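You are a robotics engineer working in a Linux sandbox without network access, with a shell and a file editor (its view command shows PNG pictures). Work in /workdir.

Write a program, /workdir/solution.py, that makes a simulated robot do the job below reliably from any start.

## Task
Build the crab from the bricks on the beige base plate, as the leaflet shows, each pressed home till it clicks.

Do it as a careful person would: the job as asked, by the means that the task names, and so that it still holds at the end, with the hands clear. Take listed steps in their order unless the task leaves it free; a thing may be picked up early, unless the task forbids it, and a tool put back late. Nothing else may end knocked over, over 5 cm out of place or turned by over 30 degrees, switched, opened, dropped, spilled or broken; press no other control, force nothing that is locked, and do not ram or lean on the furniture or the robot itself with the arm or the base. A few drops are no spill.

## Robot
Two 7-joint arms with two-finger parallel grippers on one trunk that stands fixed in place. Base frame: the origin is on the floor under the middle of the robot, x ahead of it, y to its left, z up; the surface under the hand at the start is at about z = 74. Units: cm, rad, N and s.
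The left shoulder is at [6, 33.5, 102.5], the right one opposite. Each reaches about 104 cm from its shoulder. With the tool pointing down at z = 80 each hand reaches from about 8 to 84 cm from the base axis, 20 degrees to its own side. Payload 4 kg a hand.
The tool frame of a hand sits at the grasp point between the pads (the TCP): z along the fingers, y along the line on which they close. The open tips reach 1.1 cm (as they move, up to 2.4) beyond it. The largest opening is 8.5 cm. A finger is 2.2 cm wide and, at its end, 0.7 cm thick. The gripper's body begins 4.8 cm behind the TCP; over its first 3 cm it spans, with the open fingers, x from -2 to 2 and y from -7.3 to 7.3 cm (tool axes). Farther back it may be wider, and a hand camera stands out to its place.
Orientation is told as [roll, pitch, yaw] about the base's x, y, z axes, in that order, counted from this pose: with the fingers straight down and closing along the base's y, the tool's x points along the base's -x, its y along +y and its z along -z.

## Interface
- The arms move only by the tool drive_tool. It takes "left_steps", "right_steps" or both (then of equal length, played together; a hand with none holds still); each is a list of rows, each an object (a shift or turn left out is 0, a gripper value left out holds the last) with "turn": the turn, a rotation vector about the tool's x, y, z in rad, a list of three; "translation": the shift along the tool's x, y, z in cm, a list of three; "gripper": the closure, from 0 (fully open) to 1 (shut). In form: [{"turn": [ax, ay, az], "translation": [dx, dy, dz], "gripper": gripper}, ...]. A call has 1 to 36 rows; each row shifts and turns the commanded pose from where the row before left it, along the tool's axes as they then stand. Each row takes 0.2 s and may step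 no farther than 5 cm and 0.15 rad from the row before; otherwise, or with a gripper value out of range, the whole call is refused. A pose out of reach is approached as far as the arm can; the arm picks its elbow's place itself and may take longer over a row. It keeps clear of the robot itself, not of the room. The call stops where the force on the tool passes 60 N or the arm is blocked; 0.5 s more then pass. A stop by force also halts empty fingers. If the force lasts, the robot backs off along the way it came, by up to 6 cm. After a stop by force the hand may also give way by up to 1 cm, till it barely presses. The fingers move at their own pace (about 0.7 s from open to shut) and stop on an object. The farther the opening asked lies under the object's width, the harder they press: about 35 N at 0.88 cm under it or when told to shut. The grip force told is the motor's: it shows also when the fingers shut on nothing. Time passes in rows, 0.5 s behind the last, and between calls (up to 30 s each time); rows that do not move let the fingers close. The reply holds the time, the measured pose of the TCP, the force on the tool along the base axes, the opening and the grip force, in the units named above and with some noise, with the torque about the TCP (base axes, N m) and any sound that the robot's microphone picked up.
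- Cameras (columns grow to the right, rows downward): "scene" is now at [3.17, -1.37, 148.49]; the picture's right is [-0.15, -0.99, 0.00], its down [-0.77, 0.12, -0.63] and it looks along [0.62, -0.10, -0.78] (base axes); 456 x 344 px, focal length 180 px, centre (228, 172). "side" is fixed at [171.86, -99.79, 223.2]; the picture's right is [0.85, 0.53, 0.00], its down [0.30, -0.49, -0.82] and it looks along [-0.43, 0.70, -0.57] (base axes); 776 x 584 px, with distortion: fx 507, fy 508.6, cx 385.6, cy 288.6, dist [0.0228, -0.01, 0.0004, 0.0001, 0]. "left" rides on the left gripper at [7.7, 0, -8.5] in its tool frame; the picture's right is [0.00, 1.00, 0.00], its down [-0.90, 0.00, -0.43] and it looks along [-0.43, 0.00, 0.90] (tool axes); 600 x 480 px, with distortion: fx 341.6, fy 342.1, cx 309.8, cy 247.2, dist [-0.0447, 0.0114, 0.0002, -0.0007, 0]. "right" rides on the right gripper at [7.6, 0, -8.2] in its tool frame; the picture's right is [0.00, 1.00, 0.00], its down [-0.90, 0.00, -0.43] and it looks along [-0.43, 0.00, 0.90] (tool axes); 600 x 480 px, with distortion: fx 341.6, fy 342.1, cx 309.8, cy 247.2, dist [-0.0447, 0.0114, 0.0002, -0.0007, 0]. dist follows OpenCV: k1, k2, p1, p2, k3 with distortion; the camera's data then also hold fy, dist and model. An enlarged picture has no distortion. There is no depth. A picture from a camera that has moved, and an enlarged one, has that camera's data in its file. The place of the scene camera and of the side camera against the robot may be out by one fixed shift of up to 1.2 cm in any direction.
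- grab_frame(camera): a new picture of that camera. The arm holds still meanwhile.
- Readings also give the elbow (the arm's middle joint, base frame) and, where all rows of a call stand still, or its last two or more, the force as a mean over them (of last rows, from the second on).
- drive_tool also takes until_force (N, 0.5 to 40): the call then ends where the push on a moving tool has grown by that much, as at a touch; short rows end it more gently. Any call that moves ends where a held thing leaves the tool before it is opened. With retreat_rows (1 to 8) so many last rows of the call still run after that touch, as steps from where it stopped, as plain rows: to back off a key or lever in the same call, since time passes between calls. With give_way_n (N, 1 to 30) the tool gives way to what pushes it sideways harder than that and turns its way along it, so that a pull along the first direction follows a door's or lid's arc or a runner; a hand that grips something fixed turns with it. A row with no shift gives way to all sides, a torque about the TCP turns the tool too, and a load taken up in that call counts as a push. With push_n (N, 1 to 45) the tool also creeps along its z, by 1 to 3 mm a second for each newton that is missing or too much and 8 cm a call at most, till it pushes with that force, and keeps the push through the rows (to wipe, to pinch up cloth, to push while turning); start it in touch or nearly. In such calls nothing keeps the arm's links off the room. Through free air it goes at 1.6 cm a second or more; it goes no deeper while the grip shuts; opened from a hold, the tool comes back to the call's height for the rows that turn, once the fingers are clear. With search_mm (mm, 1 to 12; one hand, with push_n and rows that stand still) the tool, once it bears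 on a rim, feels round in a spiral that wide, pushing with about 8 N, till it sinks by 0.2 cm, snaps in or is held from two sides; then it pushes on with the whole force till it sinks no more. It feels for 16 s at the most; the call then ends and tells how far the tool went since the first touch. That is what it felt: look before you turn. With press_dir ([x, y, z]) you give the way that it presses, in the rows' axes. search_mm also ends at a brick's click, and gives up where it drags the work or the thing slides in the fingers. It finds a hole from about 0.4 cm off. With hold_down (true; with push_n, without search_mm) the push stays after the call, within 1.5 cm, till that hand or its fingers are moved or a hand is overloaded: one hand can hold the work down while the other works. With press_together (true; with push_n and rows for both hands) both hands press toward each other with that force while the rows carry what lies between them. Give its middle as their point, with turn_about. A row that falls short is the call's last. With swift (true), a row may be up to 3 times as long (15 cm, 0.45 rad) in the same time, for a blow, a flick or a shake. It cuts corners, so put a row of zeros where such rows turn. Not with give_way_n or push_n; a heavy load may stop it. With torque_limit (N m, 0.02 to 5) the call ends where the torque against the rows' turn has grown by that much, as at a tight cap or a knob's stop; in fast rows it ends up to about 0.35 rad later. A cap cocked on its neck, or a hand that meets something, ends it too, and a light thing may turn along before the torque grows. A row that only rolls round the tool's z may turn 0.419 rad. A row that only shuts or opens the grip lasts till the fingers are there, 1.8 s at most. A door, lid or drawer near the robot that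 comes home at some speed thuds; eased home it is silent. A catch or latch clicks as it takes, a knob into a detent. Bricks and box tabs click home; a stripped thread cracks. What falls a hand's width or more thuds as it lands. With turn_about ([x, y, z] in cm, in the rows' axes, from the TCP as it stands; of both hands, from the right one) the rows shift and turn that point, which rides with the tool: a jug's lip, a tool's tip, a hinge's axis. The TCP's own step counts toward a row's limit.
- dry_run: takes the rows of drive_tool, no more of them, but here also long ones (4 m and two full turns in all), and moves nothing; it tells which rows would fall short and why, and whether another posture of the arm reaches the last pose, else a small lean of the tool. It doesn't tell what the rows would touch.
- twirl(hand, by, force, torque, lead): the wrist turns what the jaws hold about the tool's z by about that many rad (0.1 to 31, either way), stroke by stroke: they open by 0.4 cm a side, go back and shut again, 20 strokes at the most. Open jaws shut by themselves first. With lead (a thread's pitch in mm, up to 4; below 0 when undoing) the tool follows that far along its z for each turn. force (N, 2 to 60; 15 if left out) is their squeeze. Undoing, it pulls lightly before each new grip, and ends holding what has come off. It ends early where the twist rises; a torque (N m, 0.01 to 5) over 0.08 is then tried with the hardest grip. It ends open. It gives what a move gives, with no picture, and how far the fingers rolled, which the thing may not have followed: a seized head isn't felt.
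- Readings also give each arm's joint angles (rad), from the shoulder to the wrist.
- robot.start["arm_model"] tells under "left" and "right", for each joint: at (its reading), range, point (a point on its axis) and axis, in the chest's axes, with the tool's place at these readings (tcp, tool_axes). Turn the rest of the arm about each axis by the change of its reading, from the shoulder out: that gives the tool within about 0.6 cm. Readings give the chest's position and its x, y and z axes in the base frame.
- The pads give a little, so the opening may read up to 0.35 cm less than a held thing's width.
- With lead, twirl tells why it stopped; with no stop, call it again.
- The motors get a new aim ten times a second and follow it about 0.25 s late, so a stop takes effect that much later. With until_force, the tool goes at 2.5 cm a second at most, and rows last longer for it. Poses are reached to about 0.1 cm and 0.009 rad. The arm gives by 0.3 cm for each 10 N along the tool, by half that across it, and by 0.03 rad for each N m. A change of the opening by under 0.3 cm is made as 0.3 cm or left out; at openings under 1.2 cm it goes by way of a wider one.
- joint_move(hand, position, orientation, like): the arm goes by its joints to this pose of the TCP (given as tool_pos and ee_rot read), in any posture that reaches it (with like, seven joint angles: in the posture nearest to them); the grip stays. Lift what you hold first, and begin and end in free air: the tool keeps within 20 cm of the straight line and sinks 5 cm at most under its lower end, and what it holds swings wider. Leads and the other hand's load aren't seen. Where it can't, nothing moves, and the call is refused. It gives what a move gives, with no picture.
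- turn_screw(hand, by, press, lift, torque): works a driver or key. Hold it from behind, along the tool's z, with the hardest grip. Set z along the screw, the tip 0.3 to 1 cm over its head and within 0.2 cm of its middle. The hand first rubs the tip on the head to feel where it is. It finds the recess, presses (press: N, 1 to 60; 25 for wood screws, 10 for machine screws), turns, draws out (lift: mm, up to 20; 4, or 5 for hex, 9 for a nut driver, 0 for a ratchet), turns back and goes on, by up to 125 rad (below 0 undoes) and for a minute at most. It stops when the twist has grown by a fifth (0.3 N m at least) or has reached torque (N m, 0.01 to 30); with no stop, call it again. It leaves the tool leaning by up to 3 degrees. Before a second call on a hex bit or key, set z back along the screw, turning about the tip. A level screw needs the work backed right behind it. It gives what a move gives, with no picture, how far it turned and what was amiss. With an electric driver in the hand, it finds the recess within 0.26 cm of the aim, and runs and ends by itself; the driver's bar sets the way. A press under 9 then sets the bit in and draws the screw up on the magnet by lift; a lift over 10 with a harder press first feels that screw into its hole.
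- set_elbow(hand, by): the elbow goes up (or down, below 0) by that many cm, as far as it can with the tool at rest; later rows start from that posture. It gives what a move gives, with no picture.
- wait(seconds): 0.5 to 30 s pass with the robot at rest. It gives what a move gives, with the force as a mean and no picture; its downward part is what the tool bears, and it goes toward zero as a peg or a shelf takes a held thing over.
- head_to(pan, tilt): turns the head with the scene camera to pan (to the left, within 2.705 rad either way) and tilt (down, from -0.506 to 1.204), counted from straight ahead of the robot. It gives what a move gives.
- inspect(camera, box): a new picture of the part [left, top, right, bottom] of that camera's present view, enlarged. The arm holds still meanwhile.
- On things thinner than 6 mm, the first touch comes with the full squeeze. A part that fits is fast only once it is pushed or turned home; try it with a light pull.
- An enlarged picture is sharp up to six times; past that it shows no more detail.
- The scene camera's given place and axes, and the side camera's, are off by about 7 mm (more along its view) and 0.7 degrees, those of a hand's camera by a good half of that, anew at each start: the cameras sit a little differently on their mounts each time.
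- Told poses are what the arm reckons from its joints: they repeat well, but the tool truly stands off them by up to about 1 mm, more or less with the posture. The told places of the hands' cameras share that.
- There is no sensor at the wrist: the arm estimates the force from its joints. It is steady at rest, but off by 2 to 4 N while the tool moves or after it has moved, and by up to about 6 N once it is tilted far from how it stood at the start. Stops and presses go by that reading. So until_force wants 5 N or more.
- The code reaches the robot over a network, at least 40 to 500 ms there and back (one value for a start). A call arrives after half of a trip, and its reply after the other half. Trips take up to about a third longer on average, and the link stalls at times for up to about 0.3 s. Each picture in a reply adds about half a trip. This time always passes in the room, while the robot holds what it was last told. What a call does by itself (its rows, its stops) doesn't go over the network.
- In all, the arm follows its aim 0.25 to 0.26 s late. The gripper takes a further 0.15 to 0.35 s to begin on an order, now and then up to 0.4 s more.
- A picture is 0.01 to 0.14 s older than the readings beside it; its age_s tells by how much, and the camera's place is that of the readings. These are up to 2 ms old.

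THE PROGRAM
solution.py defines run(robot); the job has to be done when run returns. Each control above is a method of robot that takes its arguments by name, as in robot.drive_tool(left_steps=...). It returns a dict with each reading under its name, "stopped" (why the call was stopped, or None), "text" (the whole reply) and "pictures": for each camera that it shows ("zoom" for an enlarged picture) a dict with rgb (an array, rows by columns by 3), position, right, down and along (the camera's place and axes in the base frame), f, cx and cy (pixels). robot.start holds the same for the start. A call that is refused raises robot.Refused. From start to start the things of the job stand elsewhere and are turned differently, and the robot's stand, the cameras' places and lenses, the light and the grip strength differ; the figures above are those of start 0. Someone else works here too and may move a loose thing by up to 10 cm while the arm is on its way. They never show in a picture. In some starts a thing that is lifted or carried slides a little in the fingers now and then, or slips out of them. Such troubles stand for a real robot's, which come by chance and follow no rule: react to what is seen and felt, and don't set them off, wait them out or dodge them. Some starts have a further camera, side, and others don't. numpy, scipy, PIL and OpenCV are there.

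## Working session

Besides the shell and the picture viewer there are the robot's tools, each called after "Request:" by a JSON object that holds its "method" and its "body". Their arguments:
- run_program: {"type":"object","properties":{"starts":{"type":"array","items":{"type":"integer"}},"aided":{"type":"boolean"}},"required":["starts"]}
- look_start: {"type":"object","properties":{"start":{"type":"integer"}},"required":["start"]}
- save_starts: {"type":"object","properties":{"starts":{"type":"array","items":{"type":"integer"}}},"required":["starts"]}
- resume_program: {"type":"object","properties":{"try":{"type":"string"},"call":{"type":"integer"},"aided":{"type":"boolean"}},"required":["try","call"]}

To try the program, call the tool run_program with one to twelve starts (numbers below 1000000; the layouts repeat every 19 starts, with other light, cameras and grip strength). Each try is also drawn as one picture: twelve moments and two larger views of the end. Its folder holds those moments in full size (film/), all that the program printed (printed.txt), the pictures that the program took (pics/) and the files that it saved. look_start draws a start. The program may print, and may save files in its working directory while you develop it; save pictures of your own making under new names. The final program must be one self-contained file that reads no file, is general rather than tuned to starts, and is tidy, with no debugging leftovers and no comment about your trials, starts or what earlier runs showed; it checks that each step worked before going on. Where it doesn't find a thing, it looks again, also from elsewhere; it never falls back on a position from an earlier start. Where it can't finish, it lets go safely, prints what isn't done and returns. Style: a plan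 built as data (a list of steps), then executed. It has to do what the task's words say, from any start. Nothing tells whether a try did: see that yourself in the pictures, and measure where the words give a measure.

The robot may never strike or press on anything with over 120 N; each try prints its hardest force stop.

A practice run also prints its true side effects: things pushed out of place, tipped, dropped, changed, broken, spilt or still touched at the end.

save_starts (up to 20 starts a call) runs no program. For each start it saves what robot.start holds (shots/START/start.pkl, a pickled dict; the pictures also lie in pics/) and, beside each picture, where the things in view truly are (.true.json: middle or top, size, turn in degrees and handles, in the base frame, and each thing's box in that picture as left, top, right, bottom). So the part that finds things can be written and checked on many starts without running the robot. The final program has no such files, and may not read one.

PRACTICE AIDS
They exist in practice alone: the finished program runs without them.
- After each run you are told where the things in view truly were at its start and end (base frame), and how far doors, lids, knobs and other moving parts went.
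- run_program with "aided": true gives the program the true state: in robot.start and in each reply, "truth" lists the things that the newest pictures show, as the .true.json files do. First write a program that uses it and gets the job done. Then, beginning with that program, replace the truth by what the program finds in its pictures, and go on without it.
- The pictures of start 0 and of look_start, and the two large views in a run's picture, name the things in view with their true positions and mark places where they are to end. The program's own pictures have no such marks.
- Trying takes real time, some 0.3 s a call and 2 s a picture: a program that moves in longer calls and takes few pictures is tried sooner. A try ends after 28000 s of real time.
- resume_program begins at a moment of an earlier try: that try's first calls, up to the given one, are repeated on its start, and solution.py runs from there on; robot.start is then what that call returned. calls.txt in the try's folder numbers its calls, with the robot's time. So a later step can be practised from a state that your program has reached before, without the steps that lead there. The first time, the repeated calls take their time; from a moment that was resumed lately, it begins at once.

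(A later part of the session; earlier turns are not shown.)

```bash
cd /workdir && cat src/1_model* src/2_vision*
```

```text
"""Builds the brick crab on the beige base plate, step by step as the leaflet shows.

The hand cameras find the bricks by colour and measure them by fitting their edges. The arm
nearer to the plate builds; the other one fetches the bricks that the first cannot reach.
Lengths are in cm, angles in rad, forces in N; a pose is a 4 x 4 matrix in the base frame.
"""
import contextlib
import itertools
from collections import namedtuple

import cv2
import numpy as np
from scipy.optimize import least_squares
from scipy.spatial import ConvexHull
from scipy.spatial.transform import Rotation

# ------------------------------------------------------------------ geometry

UP = np.array([0.0, 0.0, 1.0])


def pose(position=(0, 0, 0), rotation=np.eye(3)):
    T = np.eye(4)
    T[:3, :3], T[:3, 3] = rotation, position
    return T


def turn(vector):
    return Rotation.from_rotvec(vector).as_matrix()


def turn_vector(rotation):
    return Rotation.from_matrix(rotation).as_rotvec()


def flat(x, y, z, yaw):
    return pose((x, y, z), turn((0, 0, yaw)))


def yaw_of(T):
    return np.arctan2(T[1, 0], T[0, 0])


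def tilt_of(T):
    return np.arccos(np.clip(T[2, 2], -1, 1))


def wrap(angle, period=2 * np.pi):
    return (angle + period / 2) % period - period / 2


def apply(T, points):
    return np.asarray(points) @ T[:3, :3].T + T[:3, 3]


def shifted(T, vector):
    return pose(T[:3, 3] + vector, T[:3, :3])


def at_height(T, z):
    return shifted(T, (z - T[2, 3]) * UP)


def nudged(T, step):
    """T after a shift step[:3] and a turn step[3:] about its own origin, along the base axes."""
    return pose(T[:3, 3] + step[:3], turn(step[3:]) @ T[:3, :3])


def step_between(A, B):
    return np.r_[B[:3, 3] - A[:3, 3], turn_vector(B[:3, :3] @ A[:3, :3].T)]


def apart(A, B):
    return np.linalg.norm(A[:2, 3] - B[:2, 3])


# ------------------------------------------------------------------ the bricks

PITCH, BRICK_H, PLATE_H, TOE_H, PLAY = 1.6, 1.92, 0.64, 0.64, 0.02
STUD_H, STUD_R, BORE_R, TUBE_R, WALL = 0.42, 0.465, 0.29, 0.66, 0.31
OTHER, TABLE, RED, ORANGE, BEIGE, WHITE, BLACK, UNSEEN = range(8)


class Shape:
    """A convex body with hollow studs on top and tubes below, its origin in the middle of its underside."""

    def __init__(self, corners, studs, tubes=()):
        self.corners = np.array(corners, float)
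        self.size = self.corners.max(axis=0) + STUD_H * UP
        self.radius = np.linalg.norm(self.corners[:, :2], axis=1).max()
        self.studs = np.array([(x, y, self.size[2]) for x, y in studs])
        ring = np.array([(np.cos(a), np.sin(a), 0) for a in np.arange(16) * np.pi / 8])
        self.outer = np.vstack([self.corners] + [stud + STUD_R * ring[::2] for stud in self.studs])
        self.outer = self.outer[ConvexHull(self.outer).vertices]
        self.hull = hull = ConvexHull(self.corners)
        self.planes = np.unique(hull.equations.round(6), axis=0)
        # Samples along all edges: point, direction, and the normals of the two faces that meet.
        samples = []
        for i, face in enumerate(hull.simplices):
            for k, j in enumerate(hull.neighbors[i]):
                normals = hull.equations[[i, j], :3]
                if i < j and normals[0] @ normals[1] < 0.9999:
                    a, b = self.corners[np.delete(face, k)]
                    length = np.linalg.norm(b - a)
                    count = max(1, int(length / 0.15))
                    samples += [(a + (b - a) * (n + 0.5) / count, (b - a) / length, *normals) for n in range(count)]
        self.body_samples = len(samples)
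        samples += [(point - WALL * (a + b + UP), tangent, -UP, -(a + b + UP)) for point, tangent, a, b in samples[::2]
                    if point[2] < 0.01 and abs(point @ tangent) < self.size @ abs(tangent) - WALL]
        circles = [(stud, UP, STUD_R, BORE_R) for stud in self.studs] + [((x, y, 0), -UP, TUBE_R, STUD_R) for x, y in tubes]
        samples += [(centre + radius * out, np.cross(UP, out), face, side * out)
                    for centre, face, *radii in circles for radius, side in zip(radii, (1, -1)) for out in ring]
        self.points, self.tangents, self.face1, self.face2 = np.array(samples).transpose(1, 0, 2)

    def skin(self, random, count):
        """Points strewn over the body's faces, with their normals and the area that each stands for."""
        triangles = self.corners[self.hull.simplices]
        areas = np.linalg.norm(np.cross(*(triangles[:, 1:] - triangles[:, :1]).transpose(1, 0, 2)), axis=1) / 2
        faces = np.searchsorted(np.cumsum(areas), (np.arange(count) + 0.5) / count * areas.sum())
        points = (random.dirichlet((1, 1, 1), count)[..., None] * triangles[faces]).sum(axis=1)
        return points, self.hull.equations[faces, :3], np.full(count, areas.sum() / count)


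def block(nx, ny, height=BRICK_H, sloped=False):
    """A brick of nx by ny studs; a sloped one falls toward +x and keeps one row of studs."""
    hx, hy = nx * PITCH / 2 - PLAY, ny * PITCH / 2 - PLAY
    top = [(PITCH - nx * PITCH / 2, height), (hx, TOE_H)] if sloped else [(hx, height)]
    side = [(-hx, 0), (-hx, height), *top, (hx, 0)]
    studs = [((i - (nx - 1) / 2) * PITCH, (j - (ny - 1) / 2) * PITCH)
             for i in range(1 if sloped else nx) for j in range(ny)]
    tubes = [((i - nx / 2) * PITCH, (j - ny / 2) * PITCH) for i in range(1, nx) for j in range(1, ny) if height == BRICK_H]
    return Shape([(x, y, z) for x, z in side for y in (-hy, hy)], studs, tubes)


def cylinder():
    """A round brick, less what its rounded rims take off its contour."""
    r, angles = PITCH / 2 - 2 * PLAY, np.arange(64) * np.pi / 32
    return Shape([(r * np.cos(a), r * np.sin(a), z) for a in angles for z in (2 * PLAY, BRICK_H)], [(0, 0)])


# period: the least turn about z after which the brick looks the same; hold: where along x it is gripped.
Kind = namedtuple('Kind', 'name colour shape period hold')
PLATE = Kind('beige base plate', BEIGE, block(12, 10, PLATE_H), np.pi, 0)
HAND_OVER = Kind('place for handing over', TABLE, block(6, 6), np.pi, 0)
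WHITE_2X4 = Kind('white 2x4 brick', WHITE, block(4, 2), np.pi, 0)
WHITE_2X2 = Kind('white 2x2 brick', WHITE, block(2, 2), np.pi / 2, 0)
ORANGE_2X4 = Kind('orange 2x4 brick', ORANGE, block(4, 2), np.pi, 0)
ORANGE_SLOPE = Kind('orange 2x2 sloped brick', ORANGE, block(2, 2, sloped=True), 2 * np.pi, -0.3)
RED_2X4 = Kind('red 2x4 brick', RED, block(4, 2), np.pi, 0)
RED_2X6 = Kind('red 2x6 brick', RED, block(6, 2), np.pi, 0)
RED_LONG_SLOPE = Kind('red 2x3 sloped brick', RED, block(3, 2, sloped=True), 2 * np.pi, -0.6)
RED_WIDE_SLOPE = Kind('red 2x4 sloped brick', RED, block(2, 4, sloped=True), 2 * np.pi, -0.25)
BLACK_ROUND = Kind('black round brick', BLACK, cylinder(), np.pi / 6, 0)
KINDS = [WHITE_2X4, WHITE_2X2, ORANGE_2X4, ORANGE_SLOPE, RED_2X4, RED_2X6, RED_LONG_SLOPE, RED_WIDE_SLOPE, BLACK_ROUND]

# ------------------------------------------------------------------ the plan

# Columns count from the left and rows from the front of the leaflet's view from above. facing is
# the way a brick's x points. A brick that goes right beside a neighbour is held by its studs.
Step = namedtuple('Step', 'number kind columns rows layer facing by_studs', defaults=[False])
RIGHT, BACK, LEFT, FRONT = 0, np.pi / 2, np.pi, -np.pi / 2
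PLAN = [
    Step(2, WHITE_2X4, (4, 7), (8, 9), 0, RIGHT),
    Step(2, WHITE_2X4, (4, 7), (4, 5), 0, RIGHT),
    Step(3, RED_LONG_SLOPE, (1, 3), (8, 9), 0, LEFT),
    Step(3, RED_LONG_SLOPE, (1, 3), (4, 5), 0, LEFT),
    Step(4, RED_LONG_SLOPE, (8, 10), (8, 9), 0, RIGHT),
    Step(4, RED_LONG_SLOPE, (8, 10), (4, 5), 0, RIGHT),
    Step(5, ORANGE_2X4, (2, 3), (0, 3), 0, BACK),
    Step(5, ORANGE_2X4, (8, 9), (0, 3), 0, BACK),
    Step(6, ORANGE_SLOPE, (2, 3), (0, 1), 1, FRONT),
    Step(6, ORANGE_SLOPE, (8, 9), (0, 1), 1, FRONT),
    Step(7, RED_2X6, (5, 6), (4, 9), 1, BACK),
    Step(8, RED_2X6, (3, 4), (4, 9), 1, BACK, by_studs=True),
    Step(8, RED_2X6, (7, 8), (4, 9), 1, BACK, by_studs=True),
    Step(9, RED_2X4, (5, 6), (6, 9), 2, BACK),
    Step(10, RED_WIDE_SLOPE, (3, 4), (6, 9), 2, LEFT),
    Step(10, RED_WIDE_SLOPE, (7, 8), (6, 9), 2, RIGHT),
    Step(11, WHITE_2X2, (3, 4), (4, 5), 2, BACK),
    Step(11, WHITE_2X2, (7, 8), (4, 5), 2, BACK),
    Step(12, BLACK_ROUND, (4, 4), (4, 4), 3, BACK),
    Step(12, BLACK_ROUND, (7, 7), (4, 4), 3, BACK),
]


def seat_of(step):
    """The pose of a step's brick on the plate."""
    return flat((np.mean(step.columns) - 5.5) * PITCH, (np.mean(step.rows) - 4.5) * PITCH,
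                PLATE_H + step.layer * BRICK_H, step.facing)


def open_side(step, built):
    """The way (plate axes) that leads off the bricks which the step's brick will touch sideways."""
    way = np.zeros(3)
    for other in (s for s in built if s.layer == step.layer):
        spans = (step.columns, other.columns), (step.rows, other.rows)
        gaps = [max(a[0] - b[1], b[0] - a[1]) for a, b in spans]
        for axis in (0, 1):
            if gaps[axis] == 1 and gaps[1 - axis] < 1:
                way[axis] = np.sign(spans[axis][0][0] - spans[axis][1][0])
    return way


# ------------------------------------------------------------------ seeing

# How well each pixel label (in the order OTHER ... UNSEEN) suits a thing of a given colour.
SUITS = {RED: (0.3, -1.5, 1, 0, -0.5, 0, -0.3, 0),
         ORANGE: (0.3, -1.5, 0, 1, 0.7, 0, -0.5, 0),
         BEIGE: (0.3, -1.5, 0, 0.3, 1, 0.6, 0, 0),
         WHITE: (0.5, -1, 0, -0.3, 0.3, 1, -0.3, 0),
         BLACK: (0.5, -0.3, -0.5, -0.5, -0.5, -0.2, 1, 0)}
# The least outline, support and suitability at which a brick of a given colour counts as seen.
SEEN_AT = {RED: (0.47, 0.47, 0.3), ORANGE: (0.47, 0.47, 0.3), WHITE: (0.47, 0.43, 0.3), BLACK: (0.57, 0.5, 0.12)}
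TABLE_HEIGHT = 74.0   # about; each hand feels for it
AREA_LOW, AREA_SIZE = np.array([35.0, -75.0]), np.array([80.0, 140.0])
Thing = namedtuple('Thing', 'kind pose')


def label(smooth):
    """Sorts the pixels by colour, with the turquoise table top as the measure of light."""
    hue, sat, val = cv2.split(cv2.cvtColor(smooth, cv2.COLOR_RGB2HSV))
    hue = (hue + 60) % 360 - 60
    teal = (abs(hue - 180) < 35) & (sat > 0.15) & (val > 60)
    table_sat, table_val = (np.median(sat[teal]), np.median(val[teal])) if teal.sum() > 500 else (0.35, 170)
    labels = np.full(hue.shape, OTHER, np.uint8)
    labels[(sat < 0.25) & (val > 0.55 * table_val)] = WHITE
    labels[(abs(hue - 180) < 32) & (sat > 0.55 * table_sat)] = TABLE
    labels[(hue > 38) & (hue < 100) & (sat > 0.15)] = BEIGE
    labels[(hue > 12) & (hue <= 38) & (sat > 0.25)] = ORANGE
    labels[(hue <= 12) & (sat > 0.2)] = RED
    labels[(val < 0.33 * table_val) & ((sat * val < 0.1 * table_val) | (labels == TABLE))] = BLACK
    return labels


def filled(points, shape):
    """A mask of the convex hull of these (column, row) points."""
    mask = np.zeros(shape, np.uint8)
    hull = cv2.convexHull(np.clip(points, -1e4, 1e4).astype(np.float32))
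    cv2.fillConvexPoly(mask, np.rint(hull * 16).astype(np.int32), 1, shift=4)
    return mask > 0


def grown(mask, by):
    return cv2.dilate(mask.astype(np.uint8), np.ones((2 * by + 1, 2 * by + 1))) > 0


def opened(mask, size):
    return cv2.morphologyEx(mask.astype(np.uint8), cv2.MORPH_OPEN, np.ones((size, size))) > 0


def distances_to(mask):
    return np.minimum(cv2.distanceTransform((~mask).astype(np.uint8), cv2.DIST_L2, 5), 1000)


class View:
    """A picture without distortion from a hand camera."""

    def __init__(self, picture, mount, correction, hand_hulls):
        axes = np.array([picture['right'], picture['down'], picture['along']]).T
        self.told = pose(picture['position'], Rotation.from_matrix(axes).as_matrix())
        self.correct(correction)
        self.tool = self.told @ np.linalg.inv(mount)
        self.f, self.centre = picture['f'], np.array([picture['cx'], picture['cy']])
        self.smooth = cv2.GaussianBlur(picture['rgb'].astype(np.float32), (0, 0), 0.8)
        self.labels = label(self.smooth)
        self.covered = np.any([self.mask(apply(self.tool, hull)) for hull in hand_hulls], axis=0)
        self.labels[self.covered] = UNSEEN

    def correct(self, correction):
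        self.camera = self.told @ correction
        self.eye, self.calibrated = self.camera[:3, 3], (correction != np.eye(4)).any()

    def project(self, points, camera=None):
        camera = self.camera if camera is None else camera
        local = (np.asarray(points) - camera[:3, 3]) @ camera[:3, :3]
        depth = np.maximum(local[..., 2], 0.1)
        return local[..., :2] / depth[..., None] * self.f + self.centre, depth

    def mask(self, points):
        return filled(self.project(points)[0], self.smooth.shape[:2])

    def silhouette(self, thing):
        return self.mask(apply(thing.pose, thing.kind.shape.outer))

    def shows(self, points):
        """Which of these points lie in the picture and clear of the hand."""
        uv, _ = self.project(points)
        inside = (uv > 3).all(axis=1) & (uv < np.array(self.covered.shape[::-1]) - 4).all(axis=1)
        inside[inside] = ~self.covered[uv[inside, 1].astype(int), uv[inside, 0].astype(int)]
        return inside


class Chart:
    """A view's labels laid out on a level plane."""

    def __init__(self, view, z, low, size, cell, labels=None):
        self.view, self.z, self.low, self.cell = view, z, np.array(low), cell
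        rows, columns = np.mgrid[:int(size[1] / cell), :int(size[0] / cell)]
        uv, _ = view.project(np.dstack([low[0] + columns * cell, low[1] + rows * cell, np.full(rows.shape, z)]))
        self.labels = cv2.remap(view.labels if labels is None else labels, np.clip(uv, -9, 9999).astype(np.float32),
                                None, cv2.INTER_NEAREST, borderValue=UNSEEN)

    def cells(self, thing):
        """Where the lines of sight through a thing's corners meet the chart."""
        points, eye = apply(thing.pose, thing.kind.shape.outer), self.view.eye
        spots = eye[:2] + (points[:, :2] - eye[:2]) * ((eye[2] - self.z) / (eye[2] - points[:, 2]))[:, None]
        return (spots - self.low) / self.cell

    def placings(self, parts, guesses):
        """Slides each guessed pose to where the parts' colours suit best; the best come first."""
        scores = {kind.colour: np.array(SUITS[kind.colour], np.float32)[self.labels] for kind, _ in parts}
        found = []
        for T in guesses:
            outlines = [self.cells(thing) for thing in placed(parts, T)]
            corner = np.floor(np.vstack(outlines).min(axis=0))
            stamp = np.zeros(np.ceil(np.vstack(outlines).max(axis=0) - corner)[::-1].astype(int) + 1, np.uint8)
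            for (kind, _), outline in zip(parts, outlines):
                stamp[filled(outline - corner, stamp.shape)] = kind.colour
            if np.all(np.less_equal(stamp.shape, self.labels.shape)):
                total = sum(cv2.matchTemplate(score, (stamp == colour).astype(np.float32), cv2.TM_CCORR)
                            for colour, score in scores.items())
< truncated lines 322-388 >
...p(np.rint(2 * chunk @ self.jacobian[rows].T).astype(int) + self.half, 0, 2 * self.half)] @ weights
                  for chunk in np.array_split(steps, 1 + len(steps) // 1000)]
        return steps[np.concatenate(merits).argmax()]

    def match(self, width):
        """For each sample: how many pixels off the nearest strong edge lies, and a weight from 0 to 1."""
        g = self.gradient
        offsets = np.arange(-self.half + 1, self.half) / 2
        peak = (g[:, 1:-1] >= g[:, :-2]) & (g[:, 1:-1] > g[:, 2:])
        spread = np.maximum(width * self.scale, 0.8)[:, None]
        merit = peak * g[:, 1:-1] / (g[:, 1:-1] + 8) * np.exp(-0.5 * (offsets / spread) ** 2)
        rows, best = np.arange(self.count), merit.argmax(axis=1)
        a, b, c = g[rows, best], g[rows, best + 1], g[rows, best + 2]
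        return offsets[best] + 0.25 * np.clip((c - a) / np.maximum(2 * b - a - c, 1e-6), -1, 1), merit[rows, best]


# The mean weight of the body's edges, that of all edges, and the sum of all weights above what grain gives.
Fit = namedtuple('Fit', 'pose outline support evidence')
SLIDE_AND_SPIN = np.eye(6)[[0, 1, 5]]


def fit(views, parts, T, leeway, reach=0.0, twist=0.0, blockers=(), ways=SLIDE_AND_SPIN):
    """Lays the parts' edges on those of the views, starting from T.

    It first tries shifts up to reach along the first two ways and turns up to twist about the third.
    leeway tells how far T may be off along and about its own axes.
    """
    start, axes = T, np.kron(np.eye(2), T[:3, :3])
    stiffness = axes @ np.diag(np.maximum(leeway, 1e-4) ** -2.0) @ axes.T
    if reach:
        sweep = twist * max(kind.shape.radius for kind, _ in parts)
        edges = Edges(views[0], parts, T, blockers, 1.5 * reach + sweep)
        if edges.count >= 20:
            shifts = np.linspace(-reach, reach, 2 * int(reach / 0.06) + 1)
            turns = np.linspace(-twist, twist, 2 * int(sweep / 0.08) + 1) if sweep > 0.08 else [0]
            T = nudged(T, edges.best_of(np.stack(np.meshgrid(shifts, shifts, turns), axis=-1).reshape(-1, 3) @ ways))
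    for width in (0.1, 0.07, 0.05, 0.04, 0.04, 0.04):
        sets = [Edges(view, parts, T, blockers, 2.5 * width) for view in views]
        sets = [(edges.jacobian, edges.body, *edges.match(width)) for edges in sets if edges.count >= 20]
        if not sets:
            return Fit(T, 0.0, 0.0, 0.0)
        jacobian, body, offset, weight = (np.concatenate(column) for column in zip(*sets))
        weighted = jacobian.T * weight / 4
        T = nudged(T, np.linalg.solve(weighted @ jacobian + stiffness, weighted @ offset - stiffness @ step_between(start, T)))
    return Fit(T, weight[body].sum() / max(body.sum(), 20), weight.mean(), (weight - 0.4).sum())


def level(sideways, height, tilt, yaw):
    """The leeway of a thing that stands level."""
    return sideways, sideways, height, tilt, tilt, yaw


def suitability(view, things):
    """How well the colours within the things' silhouettes suit them (1 at best), and the share unseen."""
    expected = np.zeros(view.labels.shape, np.uint8)
    for thing in things:
        expected[view.silhouette(thing)] = thing.kind.colour
    seen = (expected > 0) & (view.labels != UNSEEN)
    score = sum(np.array(SUITS[colour])[view.labels[seen & (expected == colour)]].sum() for colour in SUITS)
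    corners = np.vstack([apply(thing.pose, thing.kind.shape.outer) for thing in things])
    return score / max(seen.sum(), 1), 1 - view.shows(corners).mean()


def find_work(view, parts, z, near=None, blockers=(), twist=0.6):
    """The pose of the plate with what is built on it, sought about the pose near; None if it is not in view."""
    labels = view.labels.copy()
    for thing in blockers:
        labels[grown(view.silhouette(thing), 3)] = UNSEEN
    if near is None:
        chart = Chart(view, z + PLATE_H, AREA_LOW, AREA_SIZE, 0.3, labels)
        near, yaws = flat(*view.tool[:2, 3], z, 0), np.arange(-np.pi, 0, 0.04)
    else:
        chart = Chart(view, z + PLATE_H, near[:2, 3] - 27, (54, 54), 0.25, labels)
        yaws = yaw_of(near) + np.arange(-twist, twist + 0.01, 0.04)
    guesses = chart.placings(parts, [flat(*near[:2, 3], z, yaw) for yaw in yaws])
    if not guesses:
        return None
    guess = chart.placings(parts, [nudged(guesses[0], np.array([0, 0, 0, 0, 0, a])) for a in np.linspace(-0.04, 0.04, 5)])[0]
    if suitability(view, placed(parts, guess))[0] < 0.3:
        return None
    # A camera that sits nearer or farther than told shows the plate at another size.
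    results, sight = [], view.eye - guess[:3, 3]
    for lift in (0,) if view.calibrated else (0, -0.5, 0.5, -1, 1, -1.5, 1.5):
        result = Fit(shifted(guess, lift * sight / sight[2]), 0, 0, 0)
        for reach in (0.6, 0.2):
            result = fit([view], parts, result.pose, level(1, 0.3, 0.01, 0.05), reach, reach / 20, blockers)
        results.append(result)
        if result.support > 0.65:
            break
    T, outline, _, evidence = max(results, key=lambda result: result.evidence)
    return T if outline > 0.45 and evidence > 30 and suitability(view, placed(parts, T))[0] > 0.4 else None


def find_bricks(view, z, known=()):
    """The upright bricks that lie on the table in full view, leaving out the known things."""
    labels = view.labels.copy()
    for thing in known:
        labels[grown(view.silhouette(thing), 2) & (labels != UNSEEN)] = OTHER
    cell, found = 0.125, []
    whole = Chart(view, z + 1, AREA_LOW, AREA_SIZE, cell, labels)
    for colour in (RED, ORANGE, WHITE, BLACK):
        count, index, stats, _ = cv2.connectedComponentsWithStats(opened(whole.labels == colour, 3).astype(np.uint8))
        for i in range(1, count):
            x, y, w, h, area = stats[i]
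            if (0.6 if colour == BLACK else 3) < area * cell ** 2 < 200:
                x0, y0 = max(x - 30, 0), max(y - 30, 0)
                blob = index[y0:y + h + 30, x0:x + w + 30] == i
                chart = Chart(view, z + 1, AREA_LOW + cell * np.array([x0, y0]), cell * np.array(blob.shape[::-1]), cell, labels)
                for brick in explain_blob(chart, blob, colour, z):
                    if all(apart(brick.pose, other.pose) > 1.4 for other in found):
                        found.append(brick)
    return found


def explain_blob(chart, blob, colour, z):
    """Takes bricks off a patch of colour, the best supported first, till none is left."""
    view, bricks = chart.view, []
    around = grown(blob, 4)
    if (chart.labels[around & ~blob] == TABLE).mean() < 0.2:
        return bricks
    chart.labels[~grown(blob, 8) & (chart.labels == colour)] = TABLE
    while blob.sum() * chart.cell ** 2 > (0.6 if colour == BLACK else 6 if bricks else 3):
        middle = chart.low + np.argwhere(blob).mean(axis=0)[::-1] * chart.cell
        trials = []
        for kind in (k for k in KINDS if k.colour == colour):
            spins = kind is not BLACK_ROUND
            yaws = np.linspace(0, kind.period, max(1, int(kind.period * kind.shape.radius / 0.45)), endpoint=False)
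            tried = []
            for T in chart.placings(alone(kind), [flat(*middle, z, yaw) for yaw in yaws]):
                if len(tried) < 4 and all(abs(wrap(yaw_of(T) - yaw, kind.period)) > 0.9 for yaw in tried):
                    tried.append(yaw_of(T))
                    result = fit([view], alone(kind), T, level(1, 0.1, 0.005, 0.3 * spins), 0.4, 0.15 * spins, bricks)
                    trials.append((result, Thing(kind, result.pose)))
        if not trials:
            break
        result, brick = max(trials, key=lambda trial: trial[0].evidence)
        suits, unseen = suitability(view, [brick])
        if unseen > 0.05 or np.less((result.outline, result.support, suits), SEEN_AT[colour]).any():
            break
        bricks.append(brick)
        taken = filled(chart.cells(brick), blob.shape)
        chart.labels[taken] = UNSEEN
        rest = opened(blob & ~grown(taken, 2), 5)
        if rest.sum() >= blob.sum():
            break
        blob = rest
    return bricks


def heights(things, low, cell, count, z):
    """A square map of the height at which something laid on the things would rest."""
    ys, xs = np.mgrid[:count, :count] * cell
    ground = np.full(xs.shape, z, np.float32)
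    for kind, T in things:
        local = apply(np.linalg.inv(T), np.dstack([xs + low[0], ys + low[1], np.full(xs.shape, T[2, 3])]))
        roofs = kind.shape.planes[kind.shape.planes[:, 2] > 0.1]
        top = (-(local[..., :2] @ roofs[:, :2].T + roofs[:, 3]) / roofs[:, 2]).min(axis=2)
        top += STUD_H * (top > kind.shape.size[2] - STUD_H - 0.01)
        ground = np.where((abs(local[..., :2]) < kind.shape.size[:2] - 0.2).all(axis=2), np.maximum(ground, T[2, 3] + top), ground)
    return ground


def unexplained(view, colour, known):
    """A score for each pixel: above 0 where it has the colour, though no known or large thing accounts for it."""
    score, unknown = np.array(SUITS[colour], np.float32)[view.labels], view.labels != TABLE
    for thing in known:
        inside = grown(view.silhouette(thing), 1)
        suits = np.array(SUITS[thing.kind.colour], np.float32)[view.labels]
        score[inside & (suits >= score)] = -0.5 if thing.kind is PLATE else 0 if thing.kind.colour == colour else -0.3
        unknown &= ~inside
    radius = 3.2 * view.f / (view.eye[2] - TABLE_HEIGHT)
    large = distances_to(distances_to(~unknown) > radius) < radius + 3
    return np.where(large & (score > -0.3), np.float32(-0.3), score)


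def find_stray(views, kind, near, known, z):
    """A brick that rests in any attitude near a place; None if nothing there looks like it.

    Many trial poses, each let down on the known things, climb toward the best match of colours and
    edges in all views; the best of them, also turned over, are then fitted exactly.
    """
    shape, random = kind.shape, np.random.default_rng(0)
    cell, count = 0.15, 240
    low = near[:2] - cell * count / 2
    ground = heights(known, low, cell, count, z)
    middle = shape.size * UP / 2
    rim = np.r_[:shape.body_samples:max(1, shape.body_samples // 90), shape.body_samples:len(shape.points):8]
    skin, normals, areas = shape.skin(random, 90)
    pictures = []
    for view in views:
        gx, gy = (cv2.Sobel(view.smooth, cv2.CV_32F, *order) / 8 for order in ((1, 0), (0, 1)))
        tensor = np.dstack([(gx * gx).sum(axis=2), (gx * gy).sum(axis=2), (gy * gy).sum(axis=2)])
        tensor /= (tensor[..., 0] + tensor[..., 2] + 60)[..., None]
        layers = np.dstack([unexplained(view, kind.colour, known), tensor * ~view.covered[..., None]])
        pictures.append(np.pad(cv2.GaussianBlur(layers, (0, 0), 1.2), ((1, 1), (1, 1), (0, 0))))

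    def judge(xy, rotations):
        """The middles of the trial bricks once let down, and their merits."""
        def turned(vectors):
            return vectors.astype(np.float32) @ rotations.transpose(0, 2, 1).astype(np.float32)

        def read(view, picture, points):
            uv = np.clip(np.rint(view.project(points)[0]).astype(int) + 1, 0, np.array(picture.shape[1::-1]) - 1)
            return picture[uv[..., 1], uv[..., 0]]

        edge, faces = turned(shape.points[rim] - middle), turned(normals)
        cells = np.clip(np.rint((edge[..., :2] + (xy - low)[:, None]) / cell).astype(int), 0, count - 1)
        centres = np.c_[xy, (ground[cells[..., 1], cells[..., 0]] - edge[..., 2]).max(axis=1)]
        edge, surface = edge + centres[:, None], turned(skin - middle) + centres[:, None]
        merit = 0
        for view, picture in zip(views, pictures):
            sight = (view.eye - centres) / np.linalg.norm(view.eye - centres, axis=1)[:, None]
            merit += (np.maximum(faces @ sight[..., None], 0)[..., 0] * read(view, picture, surface)[..., 0]) @ areas
            local = (sight[:, None] @ rotations)[:, 0]
            front1, front2 = local @ shape.face1[rim].T > 0, local @ shape.face2[rim].T > 0
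            shown = front1 | (front2 & (rim < shape.body_samples))
            along = view.project(edge + 0.01 * turned(shape.tangents[rim]))[0] - view.project(edge)[0]
            tx, ty = np.moveaxis(along / (np.linalg.norm(along, axis=2)[..., None] + 1e-9), 2, 0)
            _, xx, xy_, yy = np.moveaxis(read(view, picture, edge), 2, 0)
            merit += (shown * (ty * ty * xx - 2 * tx * ty * xy_ + tx * tx * yy - 0.15)).mean(axis=1) * areas.sum() * 0.6
        return centres, merit

    def judge_all(xy, turns):
        results = [judge(xy[i:i + 1500], turns[i:i + 1500].as_matrix()) for i in range(0, len(xy), 1500)]
        return (np.concatenate(column) for column in zip(*results))

    trials = 24000
    lying = Rotation.concatenate([Rotation.align_vectors([-UP], [plane[:3]])[0] for plane in shape.planes] + [Rotation.identity()] * 3)
    turns = Rotation.from_rotvec(random.normal(0, 0.4, (trials, 3)) * (random.random((trials, 1)) < 0.4)) * \
        Rotation.from_rotvec(random.uniform(-np.pi, np.pi, (trials, 1)) * UP) * lying[random.integers(len(lying), size=trials)]
    centres, merit = judge_all(near[:2] + random.normal(0, 4, (trials, 2)), turns)
    for spread, keep in zip(np.geomspace(0.7, 0.08, 14), np.geomspace(600, 60, 14).astype(int)):
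        best = np.argsort(-merit)[:keep]
        parents = np.repeat(best, 6000 // keep)
        jolts = random.normal(0, spread, (len(parents), 5)) * (random.random((len(parents), 5)) < 0.6)
        jolts[::6000 // keep] = 0
        turns = Rotation.from_rotvec(jolts[:, 2:] / (shape.radius + 0.5)) * turns[parents]
        centres, merit = judge_all(centres[parents, :2] + jolts[:, :2], turns)
        winners = merit.reshape(keep, -1).argmax(axis=1) + np.arange(keep) * (6000 // keep)
        centres, merit, turns = centres[winners], merit[winners], turns[winners]

    starts = []
    for i in np.argsort(-merit):
        T = pose(centres[i], turns[i].as_matrix())
        if len(starts) < 6 and all(np.linalg.norm(step_between(T, other)) > 0.5 for other in starts):
            starts.append(T)
    flips = [np.eye(3)] + [turn(np.pi * axis) for axis in np.eye(3)]
    results = [fit(views, alone(kind), T @ pose(rotation=flip) @ pose(-middle), (0.5, 0.5, 0.5, 0.15, 0.15, 0.15 * (kind is not BLACK_ROUND)),
                   blockers=known) for T in starts for flip in flips]
    result = max(results, key=lambda result: result.evidence)
    return Thing(kind, result.pose) if is_real(views, kind, result, known) else None


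def is_real(views, kind, result, known):
    """A stray brick shows its colour where none is expected or, amid bricks of that colour, very clear edges."""
    covers = [view.silhouette(Thing(kind, result.pose)) & ~view.covered for view in views]
    scores = np.concatenate([unexplained(view, kind.colour, known)[cover] for view, cover in zip(views, covers)])
    odd = scores.sum() / max(len(scores), 1)
    return result.outline > 0.48 and (odd > 0.25 or odd > -0.05 and result.support > 0.55)
```

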